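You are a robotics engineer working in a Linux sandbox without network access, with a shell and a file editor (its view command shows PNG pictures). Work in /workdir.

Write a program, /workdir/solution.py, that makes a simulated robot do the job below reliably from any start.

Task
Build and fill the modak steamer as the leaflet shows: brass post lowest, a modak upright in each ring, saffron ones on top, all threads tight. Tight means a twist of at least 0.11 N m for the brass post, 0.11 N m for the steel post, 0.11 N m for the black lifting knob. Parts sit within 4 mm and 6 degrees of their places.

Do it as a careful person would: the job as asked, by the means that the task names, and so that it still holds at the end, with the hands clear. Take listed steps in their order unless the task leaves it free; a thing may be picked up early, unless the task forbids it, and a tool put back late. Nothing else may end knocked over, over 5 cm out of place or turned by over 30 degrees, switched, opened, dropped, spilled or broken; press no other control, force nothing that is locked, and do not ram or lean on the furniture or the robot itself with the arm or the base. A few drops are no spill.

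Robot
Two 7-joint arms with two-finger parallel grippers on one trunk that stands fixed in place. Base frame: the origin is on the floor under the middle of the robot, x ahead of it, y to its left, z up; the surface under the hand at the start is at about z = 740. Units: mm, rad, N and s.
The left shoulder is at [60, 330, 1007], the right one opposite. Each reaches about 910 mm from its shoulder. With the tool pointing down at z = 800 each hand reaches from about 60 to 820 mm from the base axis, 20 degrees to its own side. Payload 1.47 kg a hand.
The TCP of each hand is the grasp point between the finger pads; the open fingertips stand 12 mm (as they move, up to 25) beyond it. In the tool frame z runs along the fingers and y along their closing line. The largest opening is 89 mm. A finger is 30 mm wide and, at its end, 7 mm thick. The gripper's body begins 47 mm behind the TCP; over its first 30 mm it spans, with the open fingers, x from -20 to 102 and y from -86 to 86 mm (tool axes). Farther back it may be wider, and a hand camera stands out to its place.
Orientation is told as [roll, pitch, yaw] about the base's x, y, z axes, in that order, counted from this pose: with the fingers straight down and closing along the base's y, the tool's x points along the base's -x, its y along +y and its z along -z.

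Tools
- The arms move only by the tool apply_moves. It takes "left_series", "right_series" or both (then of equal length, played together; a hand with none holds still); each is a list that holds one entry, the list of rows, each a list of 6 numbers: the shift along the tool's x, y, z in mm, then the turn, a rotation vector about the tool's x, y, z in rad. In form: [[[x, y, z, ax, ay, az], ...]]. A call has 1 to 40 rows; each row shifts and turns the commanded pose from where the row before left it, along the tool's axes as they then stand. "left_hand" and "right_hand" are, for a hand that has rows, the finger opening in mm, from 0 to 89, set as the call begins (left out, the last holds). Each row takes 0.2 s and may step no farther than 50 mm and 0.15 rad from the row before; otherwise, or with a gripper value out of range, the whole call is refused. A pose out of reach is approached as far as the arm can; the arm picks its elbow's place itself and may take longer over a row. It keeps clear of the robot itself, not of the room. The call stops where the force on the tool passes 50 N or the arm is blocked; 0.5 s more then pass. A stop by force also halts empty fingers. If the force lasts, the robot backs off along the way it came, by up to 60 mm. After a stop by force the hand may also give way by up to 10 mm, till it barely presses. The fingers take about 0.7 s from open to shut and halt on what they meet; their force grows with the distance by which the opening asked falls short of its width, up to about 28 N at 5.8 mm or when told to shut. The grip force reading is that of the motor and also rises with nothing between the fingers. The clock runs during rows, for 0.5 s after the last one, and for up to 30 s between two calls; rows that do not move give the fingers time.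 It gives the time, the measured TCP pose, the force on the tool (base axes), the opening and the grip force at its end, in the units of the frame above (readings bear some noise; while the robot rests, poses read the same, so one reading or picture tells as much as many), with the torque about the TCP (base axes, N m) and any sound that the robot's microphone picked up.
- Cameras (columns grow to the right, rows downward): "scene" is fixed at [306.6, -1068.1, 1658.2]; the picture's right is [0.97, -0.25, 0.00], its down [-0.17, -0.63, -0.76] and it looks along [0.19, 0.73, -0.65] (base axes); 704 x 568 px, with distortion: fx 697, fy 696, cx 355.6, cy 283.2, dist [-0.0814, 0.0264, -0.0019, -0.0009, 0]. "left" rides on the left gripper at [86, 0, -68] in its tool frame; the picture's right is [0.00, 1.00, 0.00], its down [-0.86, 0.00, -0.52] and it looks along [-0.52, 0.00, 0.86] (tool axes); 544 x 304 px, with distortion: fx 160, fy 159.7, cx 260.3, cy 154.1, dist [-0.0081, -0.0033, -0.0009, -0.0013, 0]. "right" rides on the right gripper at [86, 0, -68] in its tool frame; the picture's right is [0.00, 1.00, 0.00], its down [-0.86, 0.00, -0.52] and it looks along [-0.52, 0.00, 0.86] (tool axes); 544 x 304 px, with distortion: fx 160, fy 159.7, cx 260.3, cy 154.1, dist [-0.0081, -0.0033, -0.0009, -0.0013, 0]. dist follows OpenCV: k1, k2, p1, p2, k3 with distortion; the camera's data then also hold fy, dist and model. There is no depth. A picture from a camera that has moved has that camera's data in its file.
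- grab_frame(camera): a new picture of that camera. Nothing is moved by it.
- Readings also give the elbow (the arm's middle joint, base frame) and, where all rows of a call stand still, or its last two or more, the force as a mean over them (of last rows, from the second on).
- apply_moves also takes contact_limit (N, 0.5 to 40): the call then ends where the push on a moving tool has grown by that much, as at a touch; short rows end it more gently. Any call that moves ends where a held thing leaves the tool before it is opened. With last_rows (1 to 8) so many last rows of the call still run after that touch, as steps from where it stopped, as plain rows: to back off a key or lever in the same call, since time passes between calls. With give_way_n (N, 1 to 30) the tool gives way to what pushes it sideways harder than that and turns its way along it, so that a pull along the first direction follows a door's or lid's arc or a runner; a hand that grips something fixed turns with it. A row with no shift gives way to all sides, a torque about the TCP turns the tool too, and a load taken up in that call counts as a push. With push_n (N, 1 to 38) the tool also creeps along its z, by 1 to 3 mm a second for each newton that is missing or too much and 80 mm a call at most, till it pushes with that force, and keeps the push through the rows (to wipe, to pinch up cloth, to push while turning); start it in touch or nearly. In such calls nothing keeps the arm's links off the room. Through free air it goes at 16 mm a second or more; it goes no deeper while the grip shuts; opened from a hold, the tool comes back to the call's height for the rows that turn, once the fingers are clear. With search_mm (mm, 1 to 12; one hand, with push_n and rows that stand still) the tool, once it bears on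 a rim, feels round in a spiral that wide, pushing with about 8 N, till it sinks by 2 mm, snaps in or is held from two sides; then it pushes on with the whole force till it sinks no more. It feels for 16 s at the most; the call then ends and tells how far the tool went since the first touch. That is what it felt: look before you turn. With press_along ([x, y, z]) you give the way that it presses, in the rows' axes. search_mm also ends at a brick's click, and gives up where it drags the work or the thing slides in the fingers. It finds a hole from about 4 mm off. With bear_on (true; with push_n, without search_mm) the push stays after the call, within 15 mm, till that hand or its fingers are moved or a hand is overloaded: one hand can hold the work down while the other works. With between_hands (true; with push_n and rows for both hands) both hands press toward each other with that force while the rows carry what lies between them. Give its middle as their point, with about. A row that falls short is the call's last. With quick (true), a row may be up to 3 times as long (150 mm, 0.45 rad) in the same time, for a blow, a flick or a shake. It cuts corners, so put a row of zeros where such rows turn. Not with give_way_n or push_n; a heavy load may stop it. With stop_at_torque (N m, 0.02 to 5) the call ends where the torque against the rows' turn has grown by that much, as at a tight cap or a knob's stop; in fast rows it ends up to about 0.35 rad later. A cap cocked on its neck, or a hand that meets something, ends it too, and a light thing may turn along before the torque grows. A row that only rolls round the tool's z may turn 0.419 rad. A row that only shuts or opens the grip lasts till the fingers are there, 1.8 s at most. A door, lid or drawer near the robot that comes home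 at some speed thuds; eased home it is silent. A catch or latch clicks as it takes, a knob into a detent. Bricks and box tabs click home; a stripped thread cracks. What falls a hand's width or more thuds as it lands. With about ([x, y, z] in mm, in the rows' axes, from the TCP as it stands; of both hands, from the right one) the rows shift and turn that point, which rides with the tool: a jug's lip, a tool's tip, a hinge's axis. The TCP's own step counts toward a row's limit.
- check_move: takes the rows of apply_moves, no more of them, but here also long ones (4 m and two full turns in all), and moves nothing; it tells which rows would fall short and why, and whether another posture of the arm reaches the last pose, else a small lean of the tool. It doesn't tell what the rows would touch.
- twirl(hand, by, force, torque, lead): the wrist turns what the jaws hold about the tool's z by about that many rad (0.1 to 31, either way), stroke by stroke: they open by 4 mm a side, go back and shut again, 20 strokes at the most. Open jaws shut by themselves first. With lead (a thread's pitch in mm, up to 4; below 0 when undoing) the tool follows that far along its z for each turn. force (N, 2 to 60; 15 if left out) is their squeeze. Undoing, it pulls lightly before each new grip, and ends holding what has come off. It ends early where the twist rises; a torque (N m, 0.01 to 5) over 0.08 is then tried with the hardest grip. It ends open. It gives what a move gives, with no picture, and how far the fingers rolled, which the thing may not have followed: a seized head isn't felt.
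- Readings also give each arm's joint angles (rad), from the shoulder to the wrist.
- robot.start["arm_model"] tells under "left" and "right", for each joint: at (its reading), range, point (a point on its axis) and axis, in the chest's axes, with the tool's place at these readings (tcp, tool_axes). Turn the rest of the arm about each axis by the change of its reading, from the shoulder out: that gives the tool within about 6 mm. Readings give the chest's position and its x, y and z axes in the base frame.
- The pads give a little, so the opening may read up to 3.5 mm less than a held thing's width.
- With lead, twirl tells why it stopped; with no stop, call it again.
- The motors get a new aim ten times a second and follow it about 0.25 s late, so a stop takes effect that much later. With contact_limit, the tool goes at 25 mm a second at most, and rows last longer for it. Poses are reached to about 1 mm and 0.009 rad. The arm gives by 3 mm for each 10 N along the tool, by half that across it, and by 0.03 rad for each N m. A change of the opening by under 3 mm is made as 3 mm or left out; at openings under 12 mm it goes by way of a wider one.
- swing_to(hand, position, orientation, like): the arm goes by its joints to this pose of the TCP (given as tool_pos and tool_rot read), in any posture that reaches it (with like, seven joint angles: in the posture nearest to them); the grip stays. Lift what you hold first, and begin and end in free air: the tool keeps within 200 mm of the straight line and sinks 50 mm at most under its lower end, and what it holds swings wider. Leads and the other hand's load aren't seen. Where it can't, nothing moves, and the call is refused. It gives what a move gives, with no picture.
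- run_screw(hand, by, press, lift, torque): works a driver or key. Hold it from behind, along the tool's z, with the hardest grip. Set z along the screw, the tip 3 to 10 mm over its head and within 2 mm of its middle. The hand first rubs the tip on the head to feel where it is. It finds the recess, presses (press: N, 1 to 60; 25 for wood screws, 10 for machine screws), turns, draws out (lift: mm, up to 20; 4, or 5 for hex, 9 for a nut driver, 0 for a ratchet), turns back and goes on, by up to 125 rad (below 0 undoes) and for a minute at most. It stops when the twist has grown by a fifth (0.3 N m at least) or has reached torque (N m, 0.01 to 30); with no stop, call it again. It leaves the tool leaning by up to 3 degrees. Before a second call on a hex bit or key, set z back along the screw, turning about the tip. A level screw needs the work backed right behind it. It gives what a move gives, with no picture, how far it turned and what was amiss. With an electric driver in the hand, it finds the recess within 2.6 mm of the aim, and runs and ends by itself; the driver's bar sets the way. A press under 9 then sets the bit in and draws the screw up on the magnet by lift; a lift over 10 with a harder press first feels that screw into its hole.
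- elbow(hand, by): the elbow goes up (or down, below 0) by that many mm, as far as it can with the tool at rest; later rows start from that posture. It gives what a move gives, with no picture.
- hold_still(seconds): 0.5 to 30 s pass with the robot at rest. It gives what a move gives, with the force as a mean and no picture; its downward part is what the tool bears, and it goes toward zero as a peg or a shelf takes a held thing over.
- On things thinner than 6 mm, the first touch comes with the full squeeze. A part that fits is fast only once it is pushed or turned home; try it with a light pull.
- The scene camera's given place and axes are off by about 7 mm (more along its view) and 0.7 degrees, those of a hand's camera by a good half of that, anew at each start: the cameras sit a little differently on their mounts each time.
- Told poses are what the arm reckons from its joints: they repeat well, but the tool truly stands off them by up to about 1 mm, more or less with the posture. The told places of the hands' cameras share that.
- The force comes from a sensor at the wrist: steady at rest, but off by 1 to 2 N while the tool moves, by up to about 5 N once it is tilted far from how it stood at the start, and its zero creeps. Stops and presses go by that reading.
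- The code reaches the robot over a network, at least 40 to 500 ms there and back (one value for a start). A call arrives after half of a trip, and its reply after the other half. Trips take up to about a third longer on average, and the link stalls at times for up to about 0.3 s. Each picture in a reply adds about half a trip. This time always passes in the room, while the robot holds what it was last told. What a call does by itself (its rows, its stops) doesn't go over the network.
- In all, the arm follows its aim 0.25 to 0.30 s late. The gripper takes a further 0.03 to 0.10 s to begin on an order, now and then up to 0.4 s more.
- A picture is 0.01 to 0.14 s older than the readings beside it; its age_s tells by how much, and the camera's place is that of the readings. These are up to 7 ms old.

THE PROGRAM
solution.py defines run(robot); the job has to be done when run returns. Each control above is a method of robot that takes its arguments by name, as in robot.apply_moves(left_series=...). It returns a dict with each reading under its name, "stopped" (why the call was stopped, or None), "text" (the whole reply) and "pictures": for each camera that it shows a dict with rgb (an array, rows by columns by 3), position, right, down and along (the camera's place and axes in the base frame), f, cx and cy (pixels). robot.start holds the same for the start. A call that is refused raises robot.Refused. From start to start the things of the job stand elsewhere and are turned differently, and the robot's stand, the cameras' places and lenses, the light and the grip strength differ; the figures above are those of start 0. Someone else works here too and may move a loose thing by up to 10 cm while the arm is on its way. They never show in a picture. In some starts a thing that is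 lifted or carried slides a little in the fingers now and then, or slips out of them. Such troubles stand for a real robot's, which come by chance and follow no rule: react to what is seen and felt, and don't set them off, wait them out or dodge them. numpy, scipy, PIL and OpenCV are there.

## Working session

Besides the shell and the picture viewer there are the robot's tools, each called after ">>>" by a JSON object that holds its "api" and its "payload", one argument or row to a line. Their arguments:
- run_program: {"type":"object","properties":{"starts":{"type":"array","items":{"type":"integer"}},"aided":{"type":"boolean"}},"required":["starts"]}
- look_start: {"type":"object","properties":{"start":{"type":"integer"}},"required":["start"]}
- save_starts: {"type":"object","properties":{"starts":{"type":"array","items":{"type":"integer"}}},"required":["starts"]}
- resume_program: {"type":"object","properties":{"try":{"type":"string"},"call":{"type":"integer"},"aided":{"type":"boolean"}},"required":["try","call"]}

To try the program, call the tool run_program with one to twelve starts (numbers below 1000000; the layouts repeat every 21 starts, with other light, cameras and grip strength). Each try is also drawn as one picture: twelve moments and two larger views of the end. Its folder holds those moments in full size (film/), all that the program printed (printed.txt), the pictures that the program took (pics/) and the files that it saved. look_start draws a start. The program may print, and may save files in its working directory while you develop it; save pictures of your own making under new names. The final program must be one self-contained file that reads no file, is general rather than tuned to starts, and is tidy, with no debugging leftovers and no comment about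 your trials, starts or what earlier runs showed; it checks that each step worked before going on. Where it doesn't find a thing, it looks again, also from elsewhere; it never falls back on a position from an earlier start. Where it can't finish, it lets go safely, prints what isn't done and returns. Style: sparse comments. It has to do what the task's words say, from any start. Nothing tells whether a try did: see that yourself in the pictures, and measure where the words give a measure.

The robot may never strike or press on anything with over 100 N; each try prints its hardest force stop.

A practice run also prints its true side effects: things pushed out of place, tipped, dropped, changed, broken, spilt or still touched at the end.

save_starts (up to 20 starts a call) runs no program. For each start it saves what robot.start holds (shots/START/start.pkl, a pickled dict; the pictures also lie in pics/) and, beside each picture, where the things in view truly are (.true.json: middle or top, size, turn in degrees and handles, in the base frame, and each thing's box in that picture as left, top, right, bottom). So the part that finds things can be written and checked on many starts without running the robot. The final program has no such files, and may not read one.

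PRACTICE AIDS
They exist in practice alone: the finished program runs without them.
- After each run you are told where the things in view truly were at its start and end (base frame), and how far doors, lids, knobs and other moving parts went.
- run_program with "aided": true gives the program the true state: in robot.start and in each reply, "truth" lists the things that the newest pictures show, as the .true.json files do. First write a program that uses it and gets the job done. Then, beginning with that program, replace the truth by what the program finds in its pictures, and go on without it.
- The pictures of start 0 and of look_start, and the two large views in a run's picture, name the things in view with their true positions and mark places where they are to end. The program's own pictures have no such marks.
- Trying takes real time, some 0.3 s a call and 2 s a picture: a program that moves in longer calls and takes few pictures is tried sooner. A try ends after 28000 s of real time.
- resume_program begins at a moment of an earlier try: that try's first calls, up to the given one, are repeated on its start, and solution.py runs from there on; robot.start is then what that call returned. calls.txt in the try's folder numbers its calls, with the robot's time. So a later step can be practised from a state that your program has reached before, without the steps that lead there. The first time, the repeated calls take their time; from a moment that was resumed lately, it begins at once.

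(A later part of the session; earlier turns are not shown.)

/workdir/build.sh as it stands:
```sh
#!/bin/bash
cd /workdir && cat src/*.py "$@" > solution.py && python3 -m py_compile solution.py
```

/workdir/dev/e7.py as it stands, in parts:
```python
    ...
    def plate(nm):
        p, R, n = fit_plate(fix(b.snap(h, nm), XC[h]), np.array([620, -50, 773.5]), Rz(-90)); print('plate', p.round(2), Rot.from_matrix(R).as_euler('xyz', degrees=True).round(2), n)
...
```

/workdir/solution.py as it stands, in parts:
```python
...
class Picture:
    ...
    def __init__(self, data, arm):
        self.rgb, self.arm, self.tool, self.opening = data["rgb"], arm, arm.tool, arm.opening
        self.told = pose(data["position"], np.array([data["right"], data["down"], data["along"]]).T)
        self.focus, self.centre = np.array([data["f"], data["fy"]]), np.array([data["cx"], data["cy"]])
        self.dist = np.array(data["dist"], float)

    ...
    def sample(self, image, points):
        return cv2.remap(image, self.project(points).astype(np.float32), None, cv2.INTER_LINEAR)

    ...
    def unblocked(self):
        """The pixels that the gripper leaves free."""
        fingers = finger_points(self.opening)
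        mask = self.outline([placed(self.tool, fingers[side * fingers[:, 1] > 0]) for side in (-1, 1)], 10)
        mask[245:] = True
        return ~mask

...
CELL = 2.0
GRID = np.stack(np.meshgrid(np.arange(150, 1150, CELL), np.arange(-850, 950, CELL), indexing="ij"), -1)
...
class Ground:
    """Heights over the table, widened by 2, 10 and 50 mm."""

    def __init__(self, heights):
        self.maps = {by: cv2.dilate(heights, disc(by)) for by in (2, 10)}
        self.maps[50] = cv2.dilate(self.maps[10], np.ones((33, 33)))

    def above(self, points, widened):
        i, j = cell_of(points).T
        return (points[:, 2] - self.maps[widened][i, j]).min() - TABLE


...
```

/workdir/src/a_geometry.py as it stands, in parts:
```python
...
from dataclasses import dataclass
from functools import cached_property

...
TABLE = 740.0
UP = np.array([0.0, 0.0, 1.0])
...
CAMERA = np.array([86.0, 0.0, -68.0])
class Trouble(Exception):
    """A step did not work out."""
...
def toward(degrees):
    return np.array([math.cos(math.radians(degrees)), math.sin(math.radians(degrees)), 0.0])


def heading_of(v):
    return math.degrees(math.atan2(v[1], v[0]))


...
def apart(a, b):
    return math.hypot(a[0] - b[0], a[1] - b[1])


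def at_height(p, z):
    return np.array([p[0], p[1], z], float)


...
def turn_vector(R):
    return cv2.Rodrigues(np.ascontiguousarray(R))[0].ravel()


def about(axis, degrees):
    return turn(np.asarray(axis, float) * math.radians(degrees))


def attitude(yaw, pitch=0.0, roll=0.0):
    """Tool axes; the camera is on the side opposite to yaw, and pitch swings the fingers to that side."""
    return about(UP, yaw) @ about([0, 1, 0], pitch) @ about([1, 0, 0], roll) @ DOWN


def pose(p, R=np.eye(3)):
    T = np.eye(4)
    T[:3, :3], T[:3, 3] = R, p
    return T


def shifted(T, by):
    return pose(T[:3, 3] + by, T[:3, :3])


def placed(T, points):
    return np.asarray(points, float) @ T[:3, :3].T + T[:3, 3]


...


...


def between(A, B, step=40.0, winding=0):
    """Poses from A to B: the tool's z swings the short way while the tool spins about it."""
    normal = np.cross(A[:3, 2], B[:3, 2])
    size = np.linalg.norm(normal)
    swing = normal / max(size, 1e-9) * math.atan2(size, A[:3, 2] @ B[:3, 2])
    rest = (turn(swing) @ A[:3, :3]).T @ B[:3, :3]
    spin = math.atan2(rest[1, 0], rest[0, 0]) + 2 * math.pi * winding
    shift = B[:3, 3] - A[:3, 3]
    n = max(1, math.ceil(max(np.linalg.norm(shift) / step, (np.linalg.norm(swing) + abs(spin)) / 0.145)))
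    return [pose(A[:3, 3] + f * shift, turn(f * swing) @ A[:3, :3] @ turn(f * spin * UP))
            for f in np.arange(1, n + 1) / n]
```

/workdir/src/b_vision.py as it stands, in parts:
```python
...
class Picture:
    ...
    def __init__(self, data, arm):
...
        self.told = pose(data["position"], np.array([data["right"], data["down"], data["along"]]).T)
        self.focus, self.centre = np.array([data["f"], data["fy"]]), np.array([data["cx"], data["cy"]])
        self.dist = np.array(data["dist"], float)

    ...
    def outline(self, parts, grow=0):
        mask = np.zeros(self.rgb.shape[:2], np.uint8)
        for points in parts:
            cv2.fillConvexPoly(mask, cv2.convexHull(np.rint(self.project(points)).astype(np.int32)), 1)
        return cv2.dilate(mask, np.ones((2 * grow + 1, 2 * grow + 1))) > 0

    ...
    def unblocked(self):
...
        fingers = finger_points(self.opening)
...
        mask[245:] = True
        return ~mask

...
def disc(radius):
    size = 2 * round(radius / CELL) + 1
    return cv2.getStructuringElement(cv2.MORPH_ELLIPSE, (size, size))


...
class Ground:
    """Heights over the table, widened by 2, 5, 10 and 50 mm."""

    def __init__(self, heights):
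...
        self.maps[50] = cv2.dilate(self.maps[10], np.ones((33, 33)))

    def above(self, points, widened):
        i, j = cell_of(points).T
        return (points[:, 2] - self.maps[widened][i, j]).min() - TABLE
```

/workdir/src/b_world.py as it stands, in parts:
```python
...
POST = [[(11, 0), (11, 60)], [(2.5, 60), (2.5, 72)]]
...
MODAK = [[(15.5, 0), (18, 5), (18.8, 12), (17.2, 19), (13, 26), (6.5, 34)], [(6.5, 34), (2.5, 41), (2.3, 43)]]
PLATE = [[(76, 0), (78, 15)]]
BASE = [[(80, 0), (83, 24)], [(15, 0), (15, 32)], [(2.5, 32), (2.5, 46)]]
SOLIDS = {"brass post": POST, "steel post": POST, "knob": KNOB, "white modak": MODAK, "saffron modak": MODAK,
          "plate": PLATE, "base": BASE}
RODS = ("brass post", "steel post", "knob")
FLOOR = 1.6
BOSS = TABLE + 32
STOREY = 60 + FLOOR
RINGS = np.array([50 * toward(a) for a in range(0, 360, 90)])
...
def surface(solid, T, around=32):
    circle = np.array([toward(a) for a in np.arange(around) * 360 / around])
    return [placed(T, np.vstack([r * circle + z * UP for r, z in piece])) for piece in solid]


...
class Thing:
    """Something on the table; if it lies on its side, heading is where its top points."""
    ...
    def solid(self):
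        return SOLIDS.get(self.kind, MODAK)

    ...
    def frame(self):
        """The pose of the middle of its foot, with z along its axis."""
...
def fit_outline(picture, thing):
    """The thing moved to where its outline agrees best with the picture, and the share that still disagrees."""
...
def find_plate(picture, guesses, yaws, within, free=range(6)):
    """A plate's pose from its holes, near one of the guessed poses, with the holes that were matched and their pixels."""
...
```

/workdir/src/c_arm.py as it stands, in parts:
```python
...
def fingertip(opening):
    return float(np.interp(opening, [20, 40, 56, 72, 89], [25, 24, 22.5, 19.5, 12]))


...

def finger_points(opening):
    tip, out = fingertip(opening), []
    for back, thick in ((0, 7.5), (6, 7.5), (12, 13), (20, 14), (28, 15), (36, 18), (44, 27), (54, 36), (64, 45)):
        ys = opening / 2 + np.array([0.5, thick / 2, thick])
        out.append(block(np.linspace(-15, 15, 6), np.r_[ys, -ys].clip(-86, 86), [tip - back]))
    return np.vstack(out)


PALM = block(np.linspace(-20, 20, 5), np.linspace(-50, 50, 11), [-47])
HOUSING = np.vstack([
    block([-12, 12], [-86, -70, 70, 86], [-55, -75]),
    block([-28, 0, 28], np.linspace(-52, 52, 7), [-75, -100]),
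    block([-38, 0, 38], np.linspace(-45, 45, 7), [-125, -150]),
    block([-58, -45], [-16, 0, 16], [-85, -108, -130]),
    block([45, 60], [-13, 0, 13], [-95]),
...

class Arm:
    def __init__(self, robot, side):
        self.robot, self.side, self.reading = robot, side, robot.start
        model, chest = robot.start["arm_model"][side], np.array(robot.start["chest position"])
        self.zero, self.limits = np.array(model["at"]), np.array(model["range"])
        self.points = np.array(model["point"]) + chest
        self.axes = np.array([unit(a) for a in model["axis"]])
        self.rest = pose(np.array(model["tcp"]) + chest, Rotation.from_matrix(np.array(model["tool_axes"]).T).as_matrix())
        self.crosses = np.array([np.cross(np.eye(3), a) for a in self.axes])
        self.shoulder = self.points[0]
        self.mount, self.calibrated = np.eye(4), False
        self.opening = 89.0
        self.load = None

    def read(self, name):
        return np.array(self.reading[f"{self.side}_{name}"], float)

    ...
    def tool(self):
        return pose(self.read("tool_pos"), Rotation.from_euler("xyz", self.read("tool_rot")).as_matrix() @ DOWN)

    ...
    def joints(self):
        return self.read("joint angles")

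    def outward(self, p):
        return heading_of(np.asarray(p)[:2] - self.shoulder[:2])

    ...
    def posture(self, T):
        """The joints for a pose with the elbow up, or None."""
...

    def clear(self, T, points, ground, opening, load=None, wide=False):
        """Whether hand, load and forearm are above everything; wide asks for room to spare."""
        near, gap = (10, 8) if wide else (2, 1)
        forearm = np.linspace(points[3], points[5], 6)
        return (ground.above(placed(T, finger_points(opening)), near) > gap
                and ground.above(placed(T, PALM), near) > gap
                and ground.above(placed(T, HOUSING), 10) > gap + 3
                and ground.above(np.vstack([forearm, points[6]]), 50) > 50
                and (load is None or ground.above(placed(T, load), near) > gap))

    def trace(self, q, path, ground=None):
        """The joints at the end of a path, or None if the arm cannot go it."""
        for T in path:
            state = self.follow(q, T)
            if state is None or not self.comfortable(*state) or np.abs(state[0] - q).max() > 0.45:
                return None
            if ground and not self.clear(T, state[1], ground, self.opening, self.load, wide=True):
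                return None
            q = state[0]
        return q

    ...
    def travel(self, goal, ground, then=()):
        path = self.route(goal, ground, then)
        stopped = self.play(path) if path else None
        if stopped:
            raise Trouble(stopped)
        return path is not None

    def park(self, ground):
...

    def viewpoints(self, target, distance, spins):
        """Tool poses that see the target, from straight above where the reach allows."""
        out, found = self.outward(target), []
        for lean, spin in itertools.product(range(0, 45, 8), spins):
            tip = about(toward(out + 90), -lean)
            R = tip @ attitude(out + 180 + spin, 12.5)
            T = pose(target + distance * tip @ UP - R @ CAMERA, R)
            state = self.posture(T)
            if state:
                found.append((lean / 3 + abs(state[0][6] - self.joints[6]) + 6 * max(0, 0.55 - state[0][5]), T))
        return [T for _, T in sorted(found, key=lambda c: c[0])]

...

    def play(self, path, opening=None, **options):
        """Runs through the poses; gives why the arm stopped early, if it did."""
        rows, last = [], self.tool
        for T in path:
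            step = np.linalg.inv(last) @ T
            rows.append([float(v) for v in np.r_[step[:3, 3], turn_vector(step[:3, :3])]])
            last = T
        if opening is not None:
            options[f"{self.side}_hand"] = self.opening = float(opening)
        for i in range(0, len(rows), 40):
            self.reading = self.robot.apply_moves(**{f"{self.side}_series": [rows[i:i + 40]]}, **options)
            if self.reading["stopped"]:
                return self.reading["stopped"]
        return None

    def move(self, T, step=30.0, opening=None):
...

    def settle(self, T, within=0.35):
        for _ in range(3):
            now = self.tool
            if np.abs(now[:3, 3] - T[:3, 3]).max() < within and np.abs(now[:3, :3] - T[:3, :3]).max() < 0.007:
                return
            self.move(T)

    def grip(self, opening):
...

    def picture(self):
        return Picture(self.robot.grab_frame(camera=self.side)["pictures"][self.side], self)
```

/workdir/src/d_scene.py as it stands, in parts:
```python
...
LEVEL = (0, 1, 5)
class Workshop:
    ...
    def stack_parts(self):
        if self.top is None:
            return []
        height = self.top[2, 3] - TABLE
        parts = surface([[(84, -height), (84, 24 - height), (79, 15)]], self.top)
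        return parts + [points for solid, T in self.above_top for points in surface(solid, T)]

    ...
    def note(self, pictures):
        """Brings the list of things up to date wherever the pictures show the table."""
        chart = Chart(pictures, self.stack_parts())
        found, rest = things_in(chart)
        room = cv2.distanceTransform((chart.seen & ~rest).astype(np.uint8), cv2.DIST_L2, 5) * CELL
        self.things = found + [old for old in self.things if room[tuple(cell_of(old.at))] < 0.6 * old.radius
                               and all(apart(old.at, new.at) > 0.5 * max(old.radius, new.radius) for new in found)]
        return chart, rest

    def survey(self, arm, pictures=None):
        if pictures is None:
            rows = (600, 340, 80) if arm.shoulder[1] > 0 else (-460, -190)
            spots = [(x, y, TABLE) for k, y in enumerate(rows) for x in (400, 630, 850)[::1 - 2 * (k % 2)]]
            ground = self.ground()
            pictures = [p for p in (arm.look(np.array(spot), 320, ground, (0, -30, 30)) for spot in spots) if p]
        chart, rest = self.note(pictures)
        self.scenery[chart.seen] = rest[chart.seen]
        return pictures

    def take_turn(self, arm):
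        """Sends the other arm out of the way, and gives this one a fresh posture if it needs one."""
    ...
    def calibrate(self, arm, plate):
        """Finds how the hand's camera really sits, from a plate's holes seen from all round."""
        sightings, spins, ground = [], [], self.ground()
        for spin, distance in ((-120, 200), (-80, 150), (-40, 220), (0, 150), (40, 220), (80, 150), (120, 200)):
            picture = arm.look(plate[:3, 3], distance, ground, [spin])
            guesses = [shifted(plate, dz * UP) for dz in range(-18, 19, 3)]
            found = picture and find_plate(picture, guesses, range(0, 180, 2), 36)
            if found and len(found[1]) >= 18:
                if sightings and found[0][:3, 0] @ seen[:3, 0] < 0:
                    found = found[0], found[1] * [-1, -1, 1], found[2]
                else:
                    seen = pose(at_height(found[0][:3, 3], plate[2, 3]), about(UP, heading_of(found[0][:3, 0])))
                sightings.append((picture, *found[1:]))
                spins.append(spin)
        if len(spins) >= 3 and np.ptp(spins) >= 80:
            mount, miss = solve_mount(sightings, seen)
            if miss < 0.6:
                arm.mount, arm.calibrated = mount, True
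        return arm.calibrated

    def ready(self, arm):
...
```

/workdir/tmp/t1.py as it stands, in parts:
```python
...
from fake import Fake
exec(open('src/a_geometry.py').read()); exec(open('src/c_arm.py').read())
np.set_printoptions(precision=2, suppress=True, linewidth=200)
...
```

View /workdir/tmp/layouts.png

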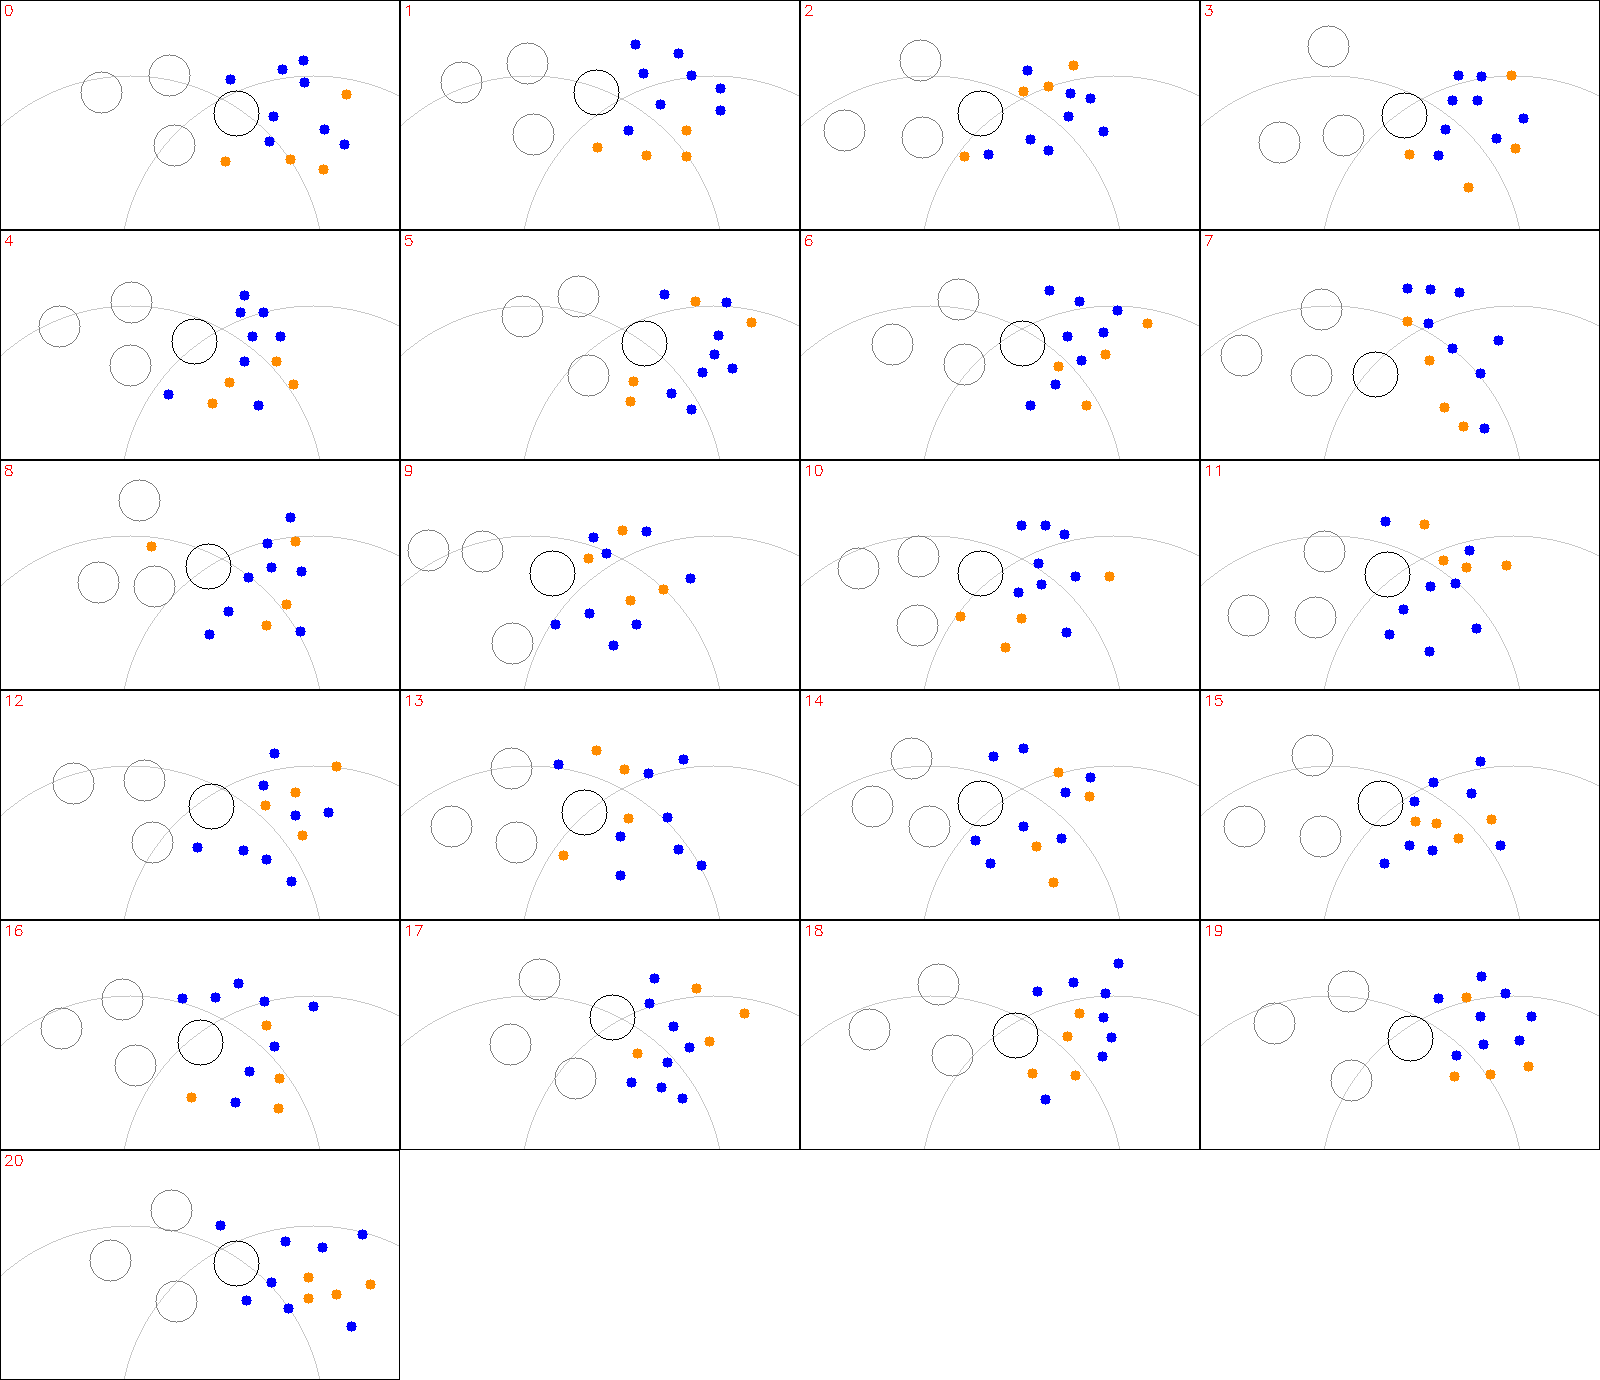

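```bash
cd /workdir && python3 - <<'E'
import re
def sub(path, old, new):
    s=open(path).read(); assert s.count(old)==1,(path,old,s.count(old)); open(path,'w').write(s.replace(old,new))
sub('src/a_geometry.py','''def between(A, B''','''def swung(T, pivot, R):
    """A pose turned about a point."""
    return pose(pivot + R @ (T[:3, 3] - pivot), R @ T[:3, :3])


def spins(T, step=15):
    return [T @ pose([0, 0, 0], about(UP, a)) for a in range(0, 360, step)]


def between(A, B''')
sub('src/b_vision.py','''        self.rgb, self.arm, self.tool, self.opening = data["rgb"], arm, arm.tool, arm.opening
''','''        self.rgb, self.arm, self.tool, self.load = data["rgb"], arm, arm.tool, arm.load
        self.opening = float(arm.read("grip_width"))
''')
sub('src/b_vision.py','''        """The pixels that the gripper leaves free."""
        fingers = finger_points(self.opening)
        mask = self.outline([placed(self.tool, fingers[side * fingers[:, 1] > 0]) for side in (-1, 1)], 10)
''','''        """The pixels that the gripper and its load leave free."""
        fingers = finger_points(self.opening)
        parts = [fingers[side * fingers[:, 1] > 0] for side in (-1, 1)] + ([] if self.load is None else [self.load])
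        mask = self.outline([placed(self.tool, points) for points in parts], 10)
''')
sub('src/b_vision.py','''widened by 2, 10 and 50 mm''','''widened by 2, 5, 10 and 50 mm''')
sub('src/b_vision.py','''        self.maps = {by: cv2.dilate(heights, disc(by)) for by in (2, 10)}
''','''        self.heights = heights
        self.maps = {by: cv2.dilate(heights, disc(by)) for by in (2, 5, 10)}
''')
sub('src/b_world.py','> 82.6','> 80.3')
E
cat > src/b_xholds.py <<'E'


# ---------------------------------------------------------------- ways to hold things

@dataclass(eq=False)
class Hold:
    """The tool's pose in a thing's frame, the thing's width there, and the room the fingers leave when open."""
    thing: Thing
    grip: np.ndarray
    width: float
    room: float

    @property
    def soft(self):
        return self.thing.solid is MODAK

    @property
    def opening(self):
        return min(89.0, self.width + self.room)

    @property
    def parting(self):
        return self.width + 7.5 if self.soft and not self.thing.lying else self.opening

    @property
    def load(self):
        """Points all through the thing, in the tool's axes."""
        pieces = surface(self.thing.solid, np.linalg.inv(self.grip))
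        return np.vstack([f * p + (1 - f) * p.mean(axis=0) for p in pieces for f in np.linspace(0, 1, 6)])


def pinch(point, low, yaw, pitch, width):
    """The tool pose whose pads are centred on a point while their lowest corner is at the height low."""
    t, h, tip = math.radians(abs(pitch)), point[2] - low, fingertip(width)
    middle = (min(h / max(math.tan(t), 1e-6), 30 / math.cos(t) - h * math.tan(t)) - h * math.tan(t)) / 2
    ahead = (15 * math.cos(t) - tip * math.sin(t) - middle) * np.sign(pitch)
    return pose(at_height(point, low + 15 * math.sin(t) + tip * math.cos(t)) - ahead * toward(yaw), attitude(yaw, pitch))


def holds(thing, most=50):
    """The ways to hold a thing with the tool tilted by no more than most, the best first."""
    F, heading = thing.frame, thing.heading

    def hold(T, width, room):
        return Hold(thing, np.linalg.inv(F) @ T, width, room)

    if thing.solid is PLATE:
        for pitch, roll, spoke, side in sorted(
                itertools.product((0, 9, -9, 18, -18, 27), (0, 7, 14), (45, 30, 60), (90, -90)),
                key=lambda c: abs(c[0]) + 1.3 * c[1] + abs(c[2] - 45) / 3):
            rim = placed(F, 76.7 * toward(spoke) + 12 * UP)
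            T = pinch(rim, TABLE + 6, heading + spoke + side, pitch, 3)
            yield hold(swung(T, rim, about(toward(heading + spoke + 90), roll)), 3.2, 17)
        return
    pitches = [p for p in (0, 8, 15, -8, 22, -15, 29, -22, 36, -29, 42, -36, 48, -42) if abs(p) <= most]
    if not thing.lying:
        z, low, width = (12, 4.8, 38) if thing.solid is MODAK else (45, 28, 22) if thing.solid is POST else (56, 40, 30)
        for pitch in pitches:
            yield hold(pinch(F[:3, 3] + z * UP, TABLE + low, heading, pitch, width), width, 15)
        return
    z, width, length = (12, 38, 0) if thing.solid is MODAK else (37, 22, 72) if thing.solid is POST else (55, 30, 67)
    for pitch, side in itertools.product(pitches, (0, 180)):
        yield hold(pinch(placed(F, z * UP), TABLE + 2.5, heading + side, pitch, width), width, 17)
    for pitch, side in itertools.product(pitches if length else (), (90, -90)):
        yield hold(pinch(placed(F, length / 2 * UP), TABLE + 2.5, heading + side, pitch, length), length, 22)
E
python3 - <<'E'
import sys,glob,json; 
S=set()
for f in glob.glob('/workdir/shots/*/pics/000_scene.true.json'):
    t=json.load(open(f)); t=t if isinstance(t,list) else t.get('things',t)
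    for x in t: S.add((x['name'],tuple(x['size'])))
print(S)
E
sed -n 1,60p runs/016_start0/printed.txt | cut -c1-420 | head -30
```

```text
{('white modak', (40.0, 40.0, 43.0)), ('saffron modak', (40.0, 40.0, 43.0)), ('steamer base', (166.0, 166.0, 46.0)), ('steamer plate', (156.0, 156.0, 15.0))}
r [599.9 -99.8 979.1] e [-0.1  0.2 -0.9] [ 0.3 -0.1  0.1] F [-1.3, -0.7, 0.4] T [0.1, -0.19, 0.0] w 88.8 0.0 q7 1.24/1.24
r [602.5 -57.5 874.4] e [ 0.3 -0.7 -0.6] [-0.   0.1 -0.1] F [-0.3, -0.2, 0.7] T [0.01, -0.03, 0.01] w 88.8 0.2 q7 -2.74/-2.75
r [613.7 -68.8 875. ] e [-0.5 -0.   0. ] [-0.3 -0.3  0.1] F [-0.3, -0.2, 0.7] T [0.0, -0.03, 0.0] w 88.8 0.1 q7 2.01/2.00
r [631.5 -67.5 875.4] e [ 0.5 -0.2  0.4] [0.1 0.2 0. ] F [-1.2, -0.5, 0.8] T [0.04, -0.18, -0.05] w 88.8 0.0 q7 1.21/1.22
r [620.8 -50.  899.5] e [-0.2  0.  -0.5] [0.2 0.2 0.2] F [-1.2, -0.7, 0.8] T [0.11, -0.18, 0.0] w 0.0 19.4 q7 1.41/1.42
r [621.3 -50.7 879.9] e [-0.2 -0.2 -0.1] [0. 0. 0.] F [-1.3, -0.7, 0.8] T [0.11, -0.19, 0.0] w 0.0 18.9 q7 1.41/1.41
STOP stopped in row 11 (right hand): the force on the tool changed by as much as was asked; the commanded pose now lies on the row's line, as far along as the tool got
r [622.  -50.1 870.9] e [ 0.5  0.4 20.9] [0. 0. 0.] F [-1.2, -0.7, 1.2] T [0.1, -0.18, 0.0] w 0.0 22.1 q7 1.41/1.40
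r [622.  -50.1 870.9] e [0. 0. 0.] [0. 0. 0.] F [-1.2, -0.6, 1.0] T [0.08, -0.17, 0.0] w 0.0 19.1 q7 1.41/1.41
r [621.  -50.7 900.7] e [-0.5 -0.2  0.7] [ 0.1 -0.1 -0. ] F [-1.0, -0.2, 0.8] T [0.03, -0.16, 0.01] w 0.0 19.1 q7 1.41/1.41
r [642.2 -15.8 818.8] e [ 0.7 -0.3 -1.2] [-0.1  0.1  0. ] F [-1.4, -0.5, 0.8] T [0.07, -0.21, 0.0] w 0.0 19.3 q7 1.44/1.44
STOP stopped in row 20 (right hand): the force on the tool changed by as much as was asked; the commanded pose now lies on the row's line, as far along as the tool got
r [642.  -15.7 801.3] e [ 0.5 -0.2 21.3] [0. 0. 0.] F [-1.1, -0.6, 1.5] T [0.09, -0.17, 0.0] w 0.0 22.0 q7 1.44/1.43
r [642.  -15.7 801.3] e [0. 0. 0.] [0. 0. 0.] F [-1.3, -0.6, 1.2] T [0.08, -0.18, 0.0] w 0.0 22.2 q7 1.44/1.44
r [641.1 -15.3 900.4] e [-0.4  0.2  0.4] [0. 0. 0.] F [-1.2, -0.6, 0.8] T [0.09, -0.18, 0.0] w 0.0 19.0 q7 1.46/1.45
```

```bash
cd /workdir && python3 - <<'E'
def sub(path, old, new):
    s=open(path).read(); assert s.count(old)==1,(path,old,s.count(old)); open(path,'w').write(s.replace(old,new))
f='src/c_arm.py'
sub(f,'''        self.opening = 89.0
        self.load = None
''','''        self.opening = 89.0
        self.hold = self.load = None
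''')
sub(f,'''    def outward(self, p):''','''    @property
    def holding(self):
        if self.hold is None:
            return False
        if self.hold.soft:
            return self.read("grasp_force") > 0.8
        return self.read("grip_width") > max(1.2, self.hold.width - 13)

    def take(self, hold):
        self.hold, self.load = hold, hold and hold.load

    def outward(self, p):''')
s=open(f).read()
a=s.index('    def clear(self'); b=s.index('    def trace(self')
s=s[:a]+'''    def arm_clear(self, points, ground):
        return ground.above(np.vstack([np.linspace(points[3], points[5], 6), points[6]]), 50) > 50

    def stance(self, T, ground, opening, load=None, wide=False):
        """The joints and their places at a pose that is in reach and clear of everything, or None."""
        state = hand_clear(T, ground, opening, load, wide) and self.posture(T)
        return state if state and self.arm_clear(state[1], ground) else None

    def approaches(self, poses, ground, bare, opening):
        """Pairs of a pose and the pose above it to come down from, the easiest first."""
        found = []
        for T in poses:
            state = self.stance(T, bare, opening)
            if not state:
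                continue
            raised = (shifted(T, lift * UP) for lift in (32, 45, 58, 75, 95, 130, 180))
            hover = next((H for H in raised if hand_clear(H, ground, opening, self.load, wide=True)), None)
            if hover is not None and self.stance(hover, ground, opening):
                fingers = placed(T, finger_points(opening))
                cost = (abs(state[0][6]) / 2 + max(0.0, np.linalg.norm(state[1][5] - self.shoulder) - 590) / 12
                        + 4 * (bare.above(fingers, 5) < 1) + 1.5 * (bare.above(fingers, 10) < 1)
                        + (hover[2, 3] - T[2, 3]) / 60)
                found.append((cost, T, hover))
        return [c[1:] for c in sorted(found, key=lambda c: c[0])]

'''+s[b:]
open(f,'w').write(s)
sub(f,'''            if ground and not self.clear(T, state[1], ground, self.opening, self.load, wide=True):
''','''            if ground and not (hand_clear(T, ground, self.opening, self.load, True) and self.arm_clear(state[1], ground)):
''')
sub(f,'''class Arm:
''','''def hand_clear(T, ground, opening, load=None, wide=False):
    """Whether the hand and its load are above everything; wide asks for room to spare."""
    near, gap = (10, 8) if wide else (2, 1)
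    return (ground.above(placed(T, finger_points(opening)), near) > gap
            and ground.above(placed(T, PALM), near) > gap
            and ground.above(placed(T, HOUSING), 10) > gap + 3
            and (load is None or ground.above(placed(T, load), near) > gap))


class Arm:
''')
sub(f,'def finger_points(opening):','@cache\ndef finger_points(opening):')
sub('src/a_geometry.py','from functools import cached_property','from functools import cache, cached_property')
s=open(f).read()
a=s.index('    def viewpoints(self'); b=s.index('    def play(self')
s=s[:a]+'''    def viewpoints(self, target, distance, ground, turns):
        """Tool poses that see the target, from straight above where reach and room allow."""
        out, found = self.outward(target), []
        for lean, spin in itertools.product(range(0, 45, 8), turns):
            tip = about(toward(out + 90), -lean)
            R, eye = tip @ attitude(out + 180 + spin, 12.5), target + distance * tip @ UP
            T = pose(eye - R @ CAMERA, R)
            state = self.stance(T, ground, self.opening, self.load, wide=True)
            if state and ground.above(np.linspace(target + 85 * tip @ UP, eye, 12), 10) > 0:
                found.append((lean / 3 + abs(state[0][6] - self.joints[6]) + 6 * max(0, 0.55 - state[0][5]), T))
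        return [T for _, T in sorted(found, key=lambda c: c[0])]

    def look(self, target, distances, ground, turns=range(-135, 136, 45)):
        if self.hold is None and self.opening < 89:
            self.grip(89)
        for distance in distances:
            for T in self.viewpoints(target, distance, ground, turns)[:3]:
                if self.travel(T, ground):
                    return self.picture()
        return None

'''+s[b:]
open(f,'w').write(s)
sub(f,'''< 0.007:
                return
            self.move(T)
''','''< 0.005:
                return
            self.move(T)

    def lower(self, T, limit, step):
        """Goes down to a pose unless it touches something first; gives how far above the pose it ended."""
        self.play(between(self.tool, T, step), contact_limit=limit)
        if self.hold and not self.holding:
            raise Trouble(f"the {self.hold.thing.kind} slipped out")
        return self.tool[2, 3] - T[2, 3]
''')
sub(f,'''    def picture(self):''','''    def squeeze(self, hold):
        """Shuts on a thing, on a soft one with only about 4 N; tells whether the thing is there."""
        if not hold.soft:
            return -3.5 < self.grip(0) - hold.width < 4 and self.read("grip_width") > 1.2
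        asked = hold.width + 0.2
        while asked > hold.width - 6:
            self.grip(asked)
            self.play([self.tool] * 2)
            force = float(self.read("grasp_force"))
            if 2.4 < force < 6.3:
                return True
            self.grip(asked + 6)
            asked -= 0.9 if force < 0.5 else (3.9 - force) / 4.8
        return False

    def picture(self):''')
f='src/d_scene.py'
sub(f,'arm.look(np.array(spot), 320, ground, (0, -30, 30))','arm.look(np.array(spot), [320], ground, (0, -30, 30))')
sub(f,'arm.look(plate[:3, 3], distance, ground, [spin])','arm.look(plate[:3, 3], [distance], ground, [spin])')
sub(f,'sightings, spins, ground','sightings, turns, ground')
sub(f,'spins.append(spin)','turns.append(spin)')
sub(f,'len(spins) >= 3 and np.ptp(spins)','len(turns) >= 3 and np.ptp(turns)')
sub(f,'for points in surface(solid, T)]','for points in surface(solid, self.top @ pose(at))]')
sub(f,'for solid, T in self.above_top','for solid, at in self.above_top')
sub(f,'''        room = cv2''','''        for old, new in itertools.product(self.things, found):
            if {old.kind, new.kind} == {"base", "plate"} and apart(old.at, new.at) < 12:
                new.kind = old.kind
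        room = cv2''')
E
cat >> src/d_scene.py <<'E'

    def resurvey(self):
        for arm in self.arms:
            if arm.calibrated:
                self.take_turn(arm)
                self.survey(arm)

    def nearest_arm(self, p):
        return min((arm for arm in self.arms if arm.calibrated), key=lambda arm: apart(arm.shoulder, p))

    def measure(self, picture, thing):
        """The thing as a close picture shows it, or None if it does not look like one."""
        if thing.kind in ("plate", "base"):
            found = find_plate(picture, [pose(at_height(thing.at, TABLE))], range(0, 180, 2), 14, LEVEL)
            if found and len(found[1]) >= 16:
                return Thing("plate", found[0][:2, 3], heading_of(found[0][:3, 0]))
            if thing.kind == "plate" and (self.top is not None or self.of_kind("base")):
                return None
            guesses = [Thing("base", thing.at)]
        elif thing.lying and thing.kind in RODS:
            guesses = [Thing(thing.kind, thing.at, thing.heading + flip, True) for flip in (0, 180)]
        else:
            guesses = [Thing(thing.kind, thing.at)]
        best, misfit = min((fit_outline(picture, guess) for guess in guesses), key=lambda c: c[1])
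        return best if misfit < 0.3 else None

    def of_kind(self, kind):
        return [thing for thing in self.things if thing.kind == kind]

    def inspect(self, arm, thing):
        """Looks at a thing from close by, following it if it has been moved."""
        near = (190, 240, 300) if thing.radius > 50 else (150, 190, 240, 300)
        distances = near
        for _ in range(4):
            picture = arm.look(at_height(thing.at, TABLE + 12), distances, self.ground())
            if picture is None:
                break
            self.note([picture])
            found = min(self.of_kind(thing.kind), key=lambda other: apart(other.at, thing.at), default=None)
            if found is None or apart(found.at, thing.at) > 140:
                if distances != near:
                    break
                distances = (310, 270)
            elif apart(found.at, thing.at) > 25 or distances != near:
                thing, distances = found, near
            else:
                self.things.remove(found)
                exact = self.measure(picture, found)
                self.things.append(exact or found)
                if exact is None or exact.kind != thing.kind:
                    break
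                return exact
        raise Trouble(f"lost sight of the {thing.kind}")

    def find_stack(self, arm):
        """Measures where the top plate is now; gives the picture."""
        for distances in ((160, 190, 230, 280), (260, 220), (190, 230)):
            picture = arm.look(self.top[:3, 3], distances, self.ground())
            if picture is None:
                continue
            near = find_plate(picture, [self.top], np.arange(-12, 12.1, 1.5), 10, LEVEL)
            found = near or find_plate(picture, [self.top], range(-90, 90, 2), 115, LEVEL)
            if found and len(found[1]) >= (10 if near else 14):
                self.top = found[0]
                if near:
                    return picture
        raise Trouble("cannot make out the top plate")

    def free_spots(self, thing, arms, need):
        """Places on the table with room round them, in easy reach of all these arms."""
        room = cv2.distanceTransform((self.ground(thing).heights == 0).astype(np.uint8), cv2.DIST_L2, 5) * CELL
        fine = room > need
        for arm in arms:
            fine &= np.abs(np.linalg.norm(GRID - arm.shoulder[:2], axis=2) - 525) < 125
        score = np.where(fine, np.minimum(room, need + 45) - 0.08 * np.linalg.norm(GRID - thing.at, axis=2), -np.inf)
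        spots = []
        while len(spots) < 5 and np.isfinite(score.max()):
            spots.append(GRID[np.unravel_index(score.argmax(), score.shape)])
            score[np.linalg.norm(GRID - spots[-1], axis=2) < 70] = -np.inf
        return spots
E
cat > src/e_job.py <<'E'


# ---------------------------------------------------------------- the job

PECKS = sorted((1.3 * (i * toward(0) + j * toward(60)) for i in range(-3, 4) for j in range(-3, 4) if abs(i + j) < 4),
               key=np.linalg.norm)
LEAD = 0.8


@dataclass
class Plan:
    arm: Arm
    hold: Hold
    relay: Thing = None


class Job(Workshop):
    def pick_poses(self, arm, hold, ground, bare):
        thing = hold.thing
        frames = [thing.frame] if thing.lying else spins(thing.frame, 90 if thing.solid is PLATE else 15)
        return arm.approaches([F @ hold.grip for F in frames], ground, bare, hold.opening)

    def place_poses(self, arm, hold, frames, ground):
        kept = arm.hold
        arm.take(hold)
        found = arm.approaches([F @ hold.grip for F in frames], ground, ground, hold.parting)
        arm.take(kept)
        return found

    def plan(self, thing, frames):
        """How to get a thing into one of the frames: straight there, or else first to another place on the table."""
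        ground, bare = self.ground(), self.ground(thing)
        arms = sorted(self.arms, key=lambda arm: arm is not self.working)
        upright, most = Thing(thing.kind, thing.at), 30 if thing.solid is MODAK else 16
        if thing.solid is PLATE or not thing.lying:
            for hold, arm in itertools.product(holds(thing, most), arms):
                if self.pick_poses(arm, hold, ground, bare) and self.place_poses(arm, hold, frames, bare):
                    return Plan(arm, hold)
        placer = next((arm for hold, arm in itertools.product(holds(upright, most), arms)
                       if self.place_poses(arm, hold, frames, bare)), None)
        if placer is None:
            raise Trouble(f"cannot reach the place for the {thing.kind}")
        picks = [(hold, arm) for hold, arm in itertools.product(holds(thing), arms)
                 if self.pick_poses(arm, hold, ground, bare)]
        need = upright.radius + (45 if thing.kind in RODS else 24)
        for company in ([placer], []):
            spots = {arm: self.free_spots(thing, [arm] + company, need) for arm in arms}
            for hold, arm in picks:
                for spot in spots[arm]:
                    relay = Thing(thing.kind, spot)
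                    if self.place_poses(arm, hold, spins(relay.frame, 30), bare):
                        return Plan(arm, hold, relay)
            if not thing.lying:
                break
        for hold, arm in picks if thing.lying else ():
            for spot, swing in itertools.product(self.free_spots(thing, [arm], 70), (180, 135, 225, 90, 270)):
                relay = Thing(thing.kind, spot, arm.outward(spot) + swing, True)
                if self.place_poses(arm, hold, [relay.frame], bare) and any(
                        self.pick_poses(arm, steep, bare, bare) for steep in list(holds(relay))[24:26]):
                    return Plan(arm, hold, relay)
        raise Trouble(f"cannot get at the {thing.kind}")

    def come_over(self, arm, options, ground):
        for T, hover in options[:4]:
            if arm.travel(hover, ground, [T]):
                return T, hover
        raise Trouble("found no clear way")

    def pick(self, arm, hold):
        thing, ground, bare = hold.thing, self.ground(), self.ground(hold.thing)
        arm.grip(hold.opening)
        T, hover = self.come_over(arm, self.pick_poses(arm, hold, ground, bare), ground)
        if not still_there(arm.picture(), thing):
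            raise Trouble(f"the {thing.kind} has moved")
        if thing.kind in RODS and not thing.lying:
            self.centre(arm, hold, T, bare)
        self.come_down(arm, T)
        if not arm.squeeze(hold):
            arm.grip(hold.opening)
            raise Trouble(f"missed the {thing.kind}")
        hold.grip = np.linalg.inv(T) @ arm.tool if False else hold.grip
        arm.take(hold)
        self.things.remove(thing)
        arm.move(hover, 15)
        if not arm.holding:
            raise Trouble(f"the {thing.kind} slipped out")

    def come_down(self, arm, T):
        arm.settle(pose(at_height(T[:3, 3], arm.tool[2, 3]), T[:3, :3]), 0.6)
        if arm.lower(T, 3, 5) > 3:
            raise Trouble("the fingers met something")
        arm.settle(T)

    def centre(self, arm, hold, T, bare):
        """Pinches a standing rod crosswise first, so that it ends in the middle of the pads."""
        for angle in (90, -90):
            turns = [swung(T, hold.thing.frame[:3, 3], about(UP, a)) for a in np.linspace(0, angle, 13)]
            over = [shifted(S, (arm.tool[2, 3] - T[2, 3]) * UP) for S in turns]
            if arm.trace(arm.joints, over + turns[::-1]) is not None and all(
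                    hand_clear(S, bare, hold.opening) for S in turns):
                arm.play(over)
                self.come_down(arm, turns[-1])
                arm.grip(0)
                arm.grip(hold.opening)
                arm.play(turns[::-1])
                return

    def let_go(self, arm, hover):
        arm.grip(arm.hold.parting)
        arm.take(None)
        arm.move(pose(at_height(arm.tool[:3, 3], hover[2, 3] + 3), arm.tool[:3, :3]), 15)

    def set_down(self, arm, frames):
        ground = self.ground()
        T, hover = self.come_over(arm, self.place_poses(arm, arm.hold, frames, ground), ground)
        arm.settle(hover, 0.6)
        arm.lower(shifted(T, 11 * UP), 3, 5)
        if arm.lower(shifted(T, -4 * UP), 1.5 if arm.hold.soft else 2.5, 1) > 12 and arm.hold.thing.kind in RODS:
            raise Trouble(f"the {arm.hold.thing.kind} touched down too early")
        self.let_go(arm, hover)

    def put_on_table(self, arm, relay):
        picture = arm.look(at_height(relay.at, TABLE), (200, 260), self.ground())
        if picture:
            self.note([picture])
        if any(apart(other.at, relay.at) < other.radius + relay.radius for other in self.things):
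            raise Trouble("the spot is no longer free")
        self.set_down(arm, [relay.frame] if relay.lying else spins(relay.frame, 30))
        self.things.append(relay)

    def choose(self, kind, frames):
        """The thing of that kind to take next, and the arm to look at it with."""
        axis = frames[0][:3, 3]
        for _ in range(2):
            things = sorted(self.of_kind(kind), key=lambda thing: (
                min(apart(thing.at, axis), 200) * 3 + apart(thing.at, self.nearest_arm(thing.at).shoulder)))
            for thing in things:
                if thing.solid is not MODAK:
                    return thing, self.nearest_arm(thing.at)
                try:
                    return thing, self.plan(thing, frames).arm
                except Trouble:
                    continue
            self.resurvey()
        raise Trouble(f"found no {kind} in reach")

    def fetch(self, kind, frames):
        """Picks up a thing of that kind in a way that suits the frames; gives the arm that holds it."""
        thing, arm = self.choose(kind, frames)
        for _ in range(9):
            self.ready(arm)
            thing = self.inspect(arm, thing)
            plan = self.plan(thing, frames)
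            if plan.arm is not arm:
                arm = plan.arm
                continue
            self.pick(arm, plan.hold)
            if plan.relay is None:
                return arm
            self.put_on_table(arm, plan.relay)
            thing = plan.relay
            arm = self.plan(thing, frames).arm
        raise Trouble(f"could not get a good hold of the {kind}")

    def seat(self, arm, T, stud, sunk):
        """Lowers the load over the stud to within sunk of the pose, feeling round for it if need be."""
        for offset in PECKS:
            aim = shifted(T, offset)
            above = shifted(aim, (stud + 4) * UP)
            if arm.lower(above, 3, 5) > 3:
                break
            arm.settle(above, 0.3)
            if arm.lower(shifted(aim, -3 * UP), 2.5, 1) < sunk + 3:
                return
            arm.move(above)
        raise Trouble(f"the {arm.hold.thing.kind} did not go over the stud")

    def plate_in_hand(self, arm, picture):
        T = picture.tool @ np.linalg.inv(arm.hold.grip)
        tips = placed(picture.tool, [0, 0, 19])
        guesses = [swung(T, tips, about(picture.tool[:3, 0], a) @ about(picture.tool[:3, 1], b))
                   for a in range(-20, 21, 4) for b in (-10, -5, 0, 5, 10)]
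        found = find_plate(picture, guesses, (-6, -3, 0, 3, 6), 10)
        if not found or len(found[1]) < 14:
            raise Trouble("cannot make out the plate in the hand")
        arm.hold.grip = np.linalg.inv(found[0]) @ picture.tool
        arm.take(arm.hold)

    def find_base(self):
        for _ in range(2):
            for dish in self.of_kind("base") + self.of_kind("plate"):
                arm = self.nearest_arm(dish.at)
                self.ready(arm)
                try:
                    self.inspect(arm, dish)
                except Trouble:
                    pass
                if len(self.of_kind("base")) == 1:
                    return self.of_kind("base")[0]
            self.resurvey()
        raise Trouble("found no base")

    def add_plate(self):
        def frames():
            if self.top is None:
                return spins(pose(at_height(base.at, BOSS)), 90)
            return spins(shifted(self.top, STOREY * UP), 90)

        base = self.find_base() if self.top is None else None
        arm = self.fetch("plate", frames())
        self.plate_in_hand(arm, arm.picture())
        if base:
            base = self.inspect(arm, base)
        else:
            self.find_stack(arm)
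        ground = self.ground()
        T, hover = self.come_over(arm, self.place_poses(arm, arm.hold, frames(), ground), ground)
        goal = T @ np.linalg.inv(arm.hold.grip)
        self.plate_in_hand(arm, arm.picture())
        arm.move(shifted(goal @ arm.hold.grip, hover[:3, 3] - T[:3, 3]))
        self.seat(arm, goal @ arm.hold.grip, 14, 5)
        self.let_go(arm, hover)
        self.things = [thing for thing in self.things if thing is not base]
        self.top, self.above_top = goal, []

    def add_rod(self, kind):
        def frames():
            return spins(shifted(self.top, FLOOR * UP))

        arm = self.fetch(kind, frames())
        self.find_stack(arm)
        ground = self.ground()
        T, hover = self.come_over(arm, self.place_poses(arm, arm.hold, frames(), ground), ground)
        stud = 14 - FLOOR if self.top[2, 3] < BOSS + 20 else 12 - FLOOR
        self.seat(arm, T, stud, stud - 3.5)
        self.screw(arm)
        self.let_go(arm, shifted(T, 58 * UP))
        self.above_top.append((SOLIDS[kind], FLOOR * UP))

    def screw(self, arm):
        """Turns the rod in the hand down its thread, stroke by stroke, and then tight."""
        hold, start, ground = arm.hold, arm.tool, self.ground()
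        foot = (start @ np.linalg.inv(hold.grip))[:3, 3]

        def spun(angle, push=0.0):
            return shifted(swung(start, foot, about(UP, angle)), -push * UP)

        def limit(way):
            q, angle = arm.joints, 0
            while abs(angle) < 104 and hand_clear(spun(angle + 8 * way), ground, hold.opening):
                q = arm.trace(q, [spun(angle + 8 * way)])
                if q is None:
                    break
                angle += 8 * way
            return angle

        def twist():
            return -float(arm.read("torque")[2] + np.cross(arm.tool[:3, 3] - foot, arm.read("force"))[2] / 1000)

        def angle_now():
            return math.degrees(turn_vector(arm.tool[:3, :3] @ start[:3, :3].T)[2])

        def new_grip():
            arm.grip(hold.width + 10)
            arm.play([spun(a) for a in np.linspace(angle_now(), first, int((first - angle_now()) / 8) + 2)])
            arm.settle(spun(first), 0.5)
            zero = np.mean([twist() for _ in range(3) if not arm.play([arm.tool])])
            if not arm.squeeze(hold):
                raise Trouble(f"the {hold.thing.kind} is not where it was")
            return zero

        first, last = limit(1), limit(-1)
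        turned, angle = 0.0, 0
        while turned < 3600:
            path = [spun(a, 1.2 + LEAD * (angle - a) / 360) for a in np.arange(angle, last - 1, -8.0)]
            stopped = arm.play(path, stop_at_torque=0.06) if len(path) > 1 else None
            turned += angle - angle_now()
            zero, angle = new_grip(), first
            if not stopped:
                continue
            arm.move(spun(first, 2.2))
            tight = 0
            for a in np.arange(first - 2.5, max(last, first - 60), -2.5):
                arm.play(between(arm.tool, swung(arm.tool, foot, about(UP, -2.5))))
                torque = abs(twist() - zero)
                tight = tight + 1 if torque > 0.165 else 0
                if tight == 2:
                    return
            new_grip()
        raise Trouble(f"the {hold.thing.kind} did not get tight")

    def add_modak(self, kind):
        def frames():
            return spins(self.top @ pose(ring + FLOOR * UP))

        free = [ring for ring in RINGS if all(apart(ring, at) > 20 for _, at in self.above_top)]
        ring = max(free, key=lambda ring: placed(self.top, ring)[0])
        arm = self.fetch(kind, frames())
        self.find_stack(arm)
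        self.set_down(arm, frames())
        self.above_top.append((MODAK, ring + FLOOR * UP))
        self.find_stack(arm)

    def recover(self):
        """Puts back whatever is in the hand and gets clear."""
        arm = self.working
        arm.play(between(arm.tool, shifted(arm.tool, 45 * UP), 15))
        if arm.holding:
            thing = arm.hold.thing
            for spot in [thing.at] + self.free_spots(thing, [arm], thing.radius + 25):
                try:
                    self.put_on_table(arm, Thing(thing.kind, spot, thing.heading, thing.lying))
                    return
                except Trouble:
                    if not arm.holding:
                        break
        if arm.hold:
            arm.take(None)
            arm.grip(89)
            self.resurvey()

    def steps(self):
        for rod, colour in (("brass post", "white"), ("steel post", "white"), ("knob", "saffron")):
            yield f"plate under the {rod}", self.add_plate
            yield f"survey", lambda: self.ready(self.arms[1])
            yield rod, lambda: self.add_rod(rod)
            for n in range(1, 5):
                yield f"{colour} modak {n} round the {rod}", lambda: self.add_modak(f"{colour} modak")


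def run(robot):
    job = Job(robot)
    job.ready(job.arms[0])
    for name, step in job.steps():
        for attempt in range(4):
            try:
                step()
                break
            except Trouble as trouble:
                print(f"{name}: {trouble}")
                job.recover()
        else:
            print("not done:", name)
            break
    job.working.park(job.ground())
E
cat >> src/b_world.py <<'E'


def still_there(picture, thing):
    """Whether something fills the thing's outline, less a small margin."""
    core = [[(max(r - 6, 0), z) for r, z in piece] for piece in thing.solid[:1]]
    points = np.vstack(surface(core, thing.frame))[None]
    seen = picture.sample(picture.unblocked.astype(np.float32), points) > 0.99
    return seen.sum() < 12 or (picture.sample(picture.cover, points)[seen] > 0.4).mean() > 0.7
E
sed -i '/if False else hold.grip/d' src/e_job.py; ./build.sh; wc solution.py
```

```text
 1303  6928 58546 solution.py
```

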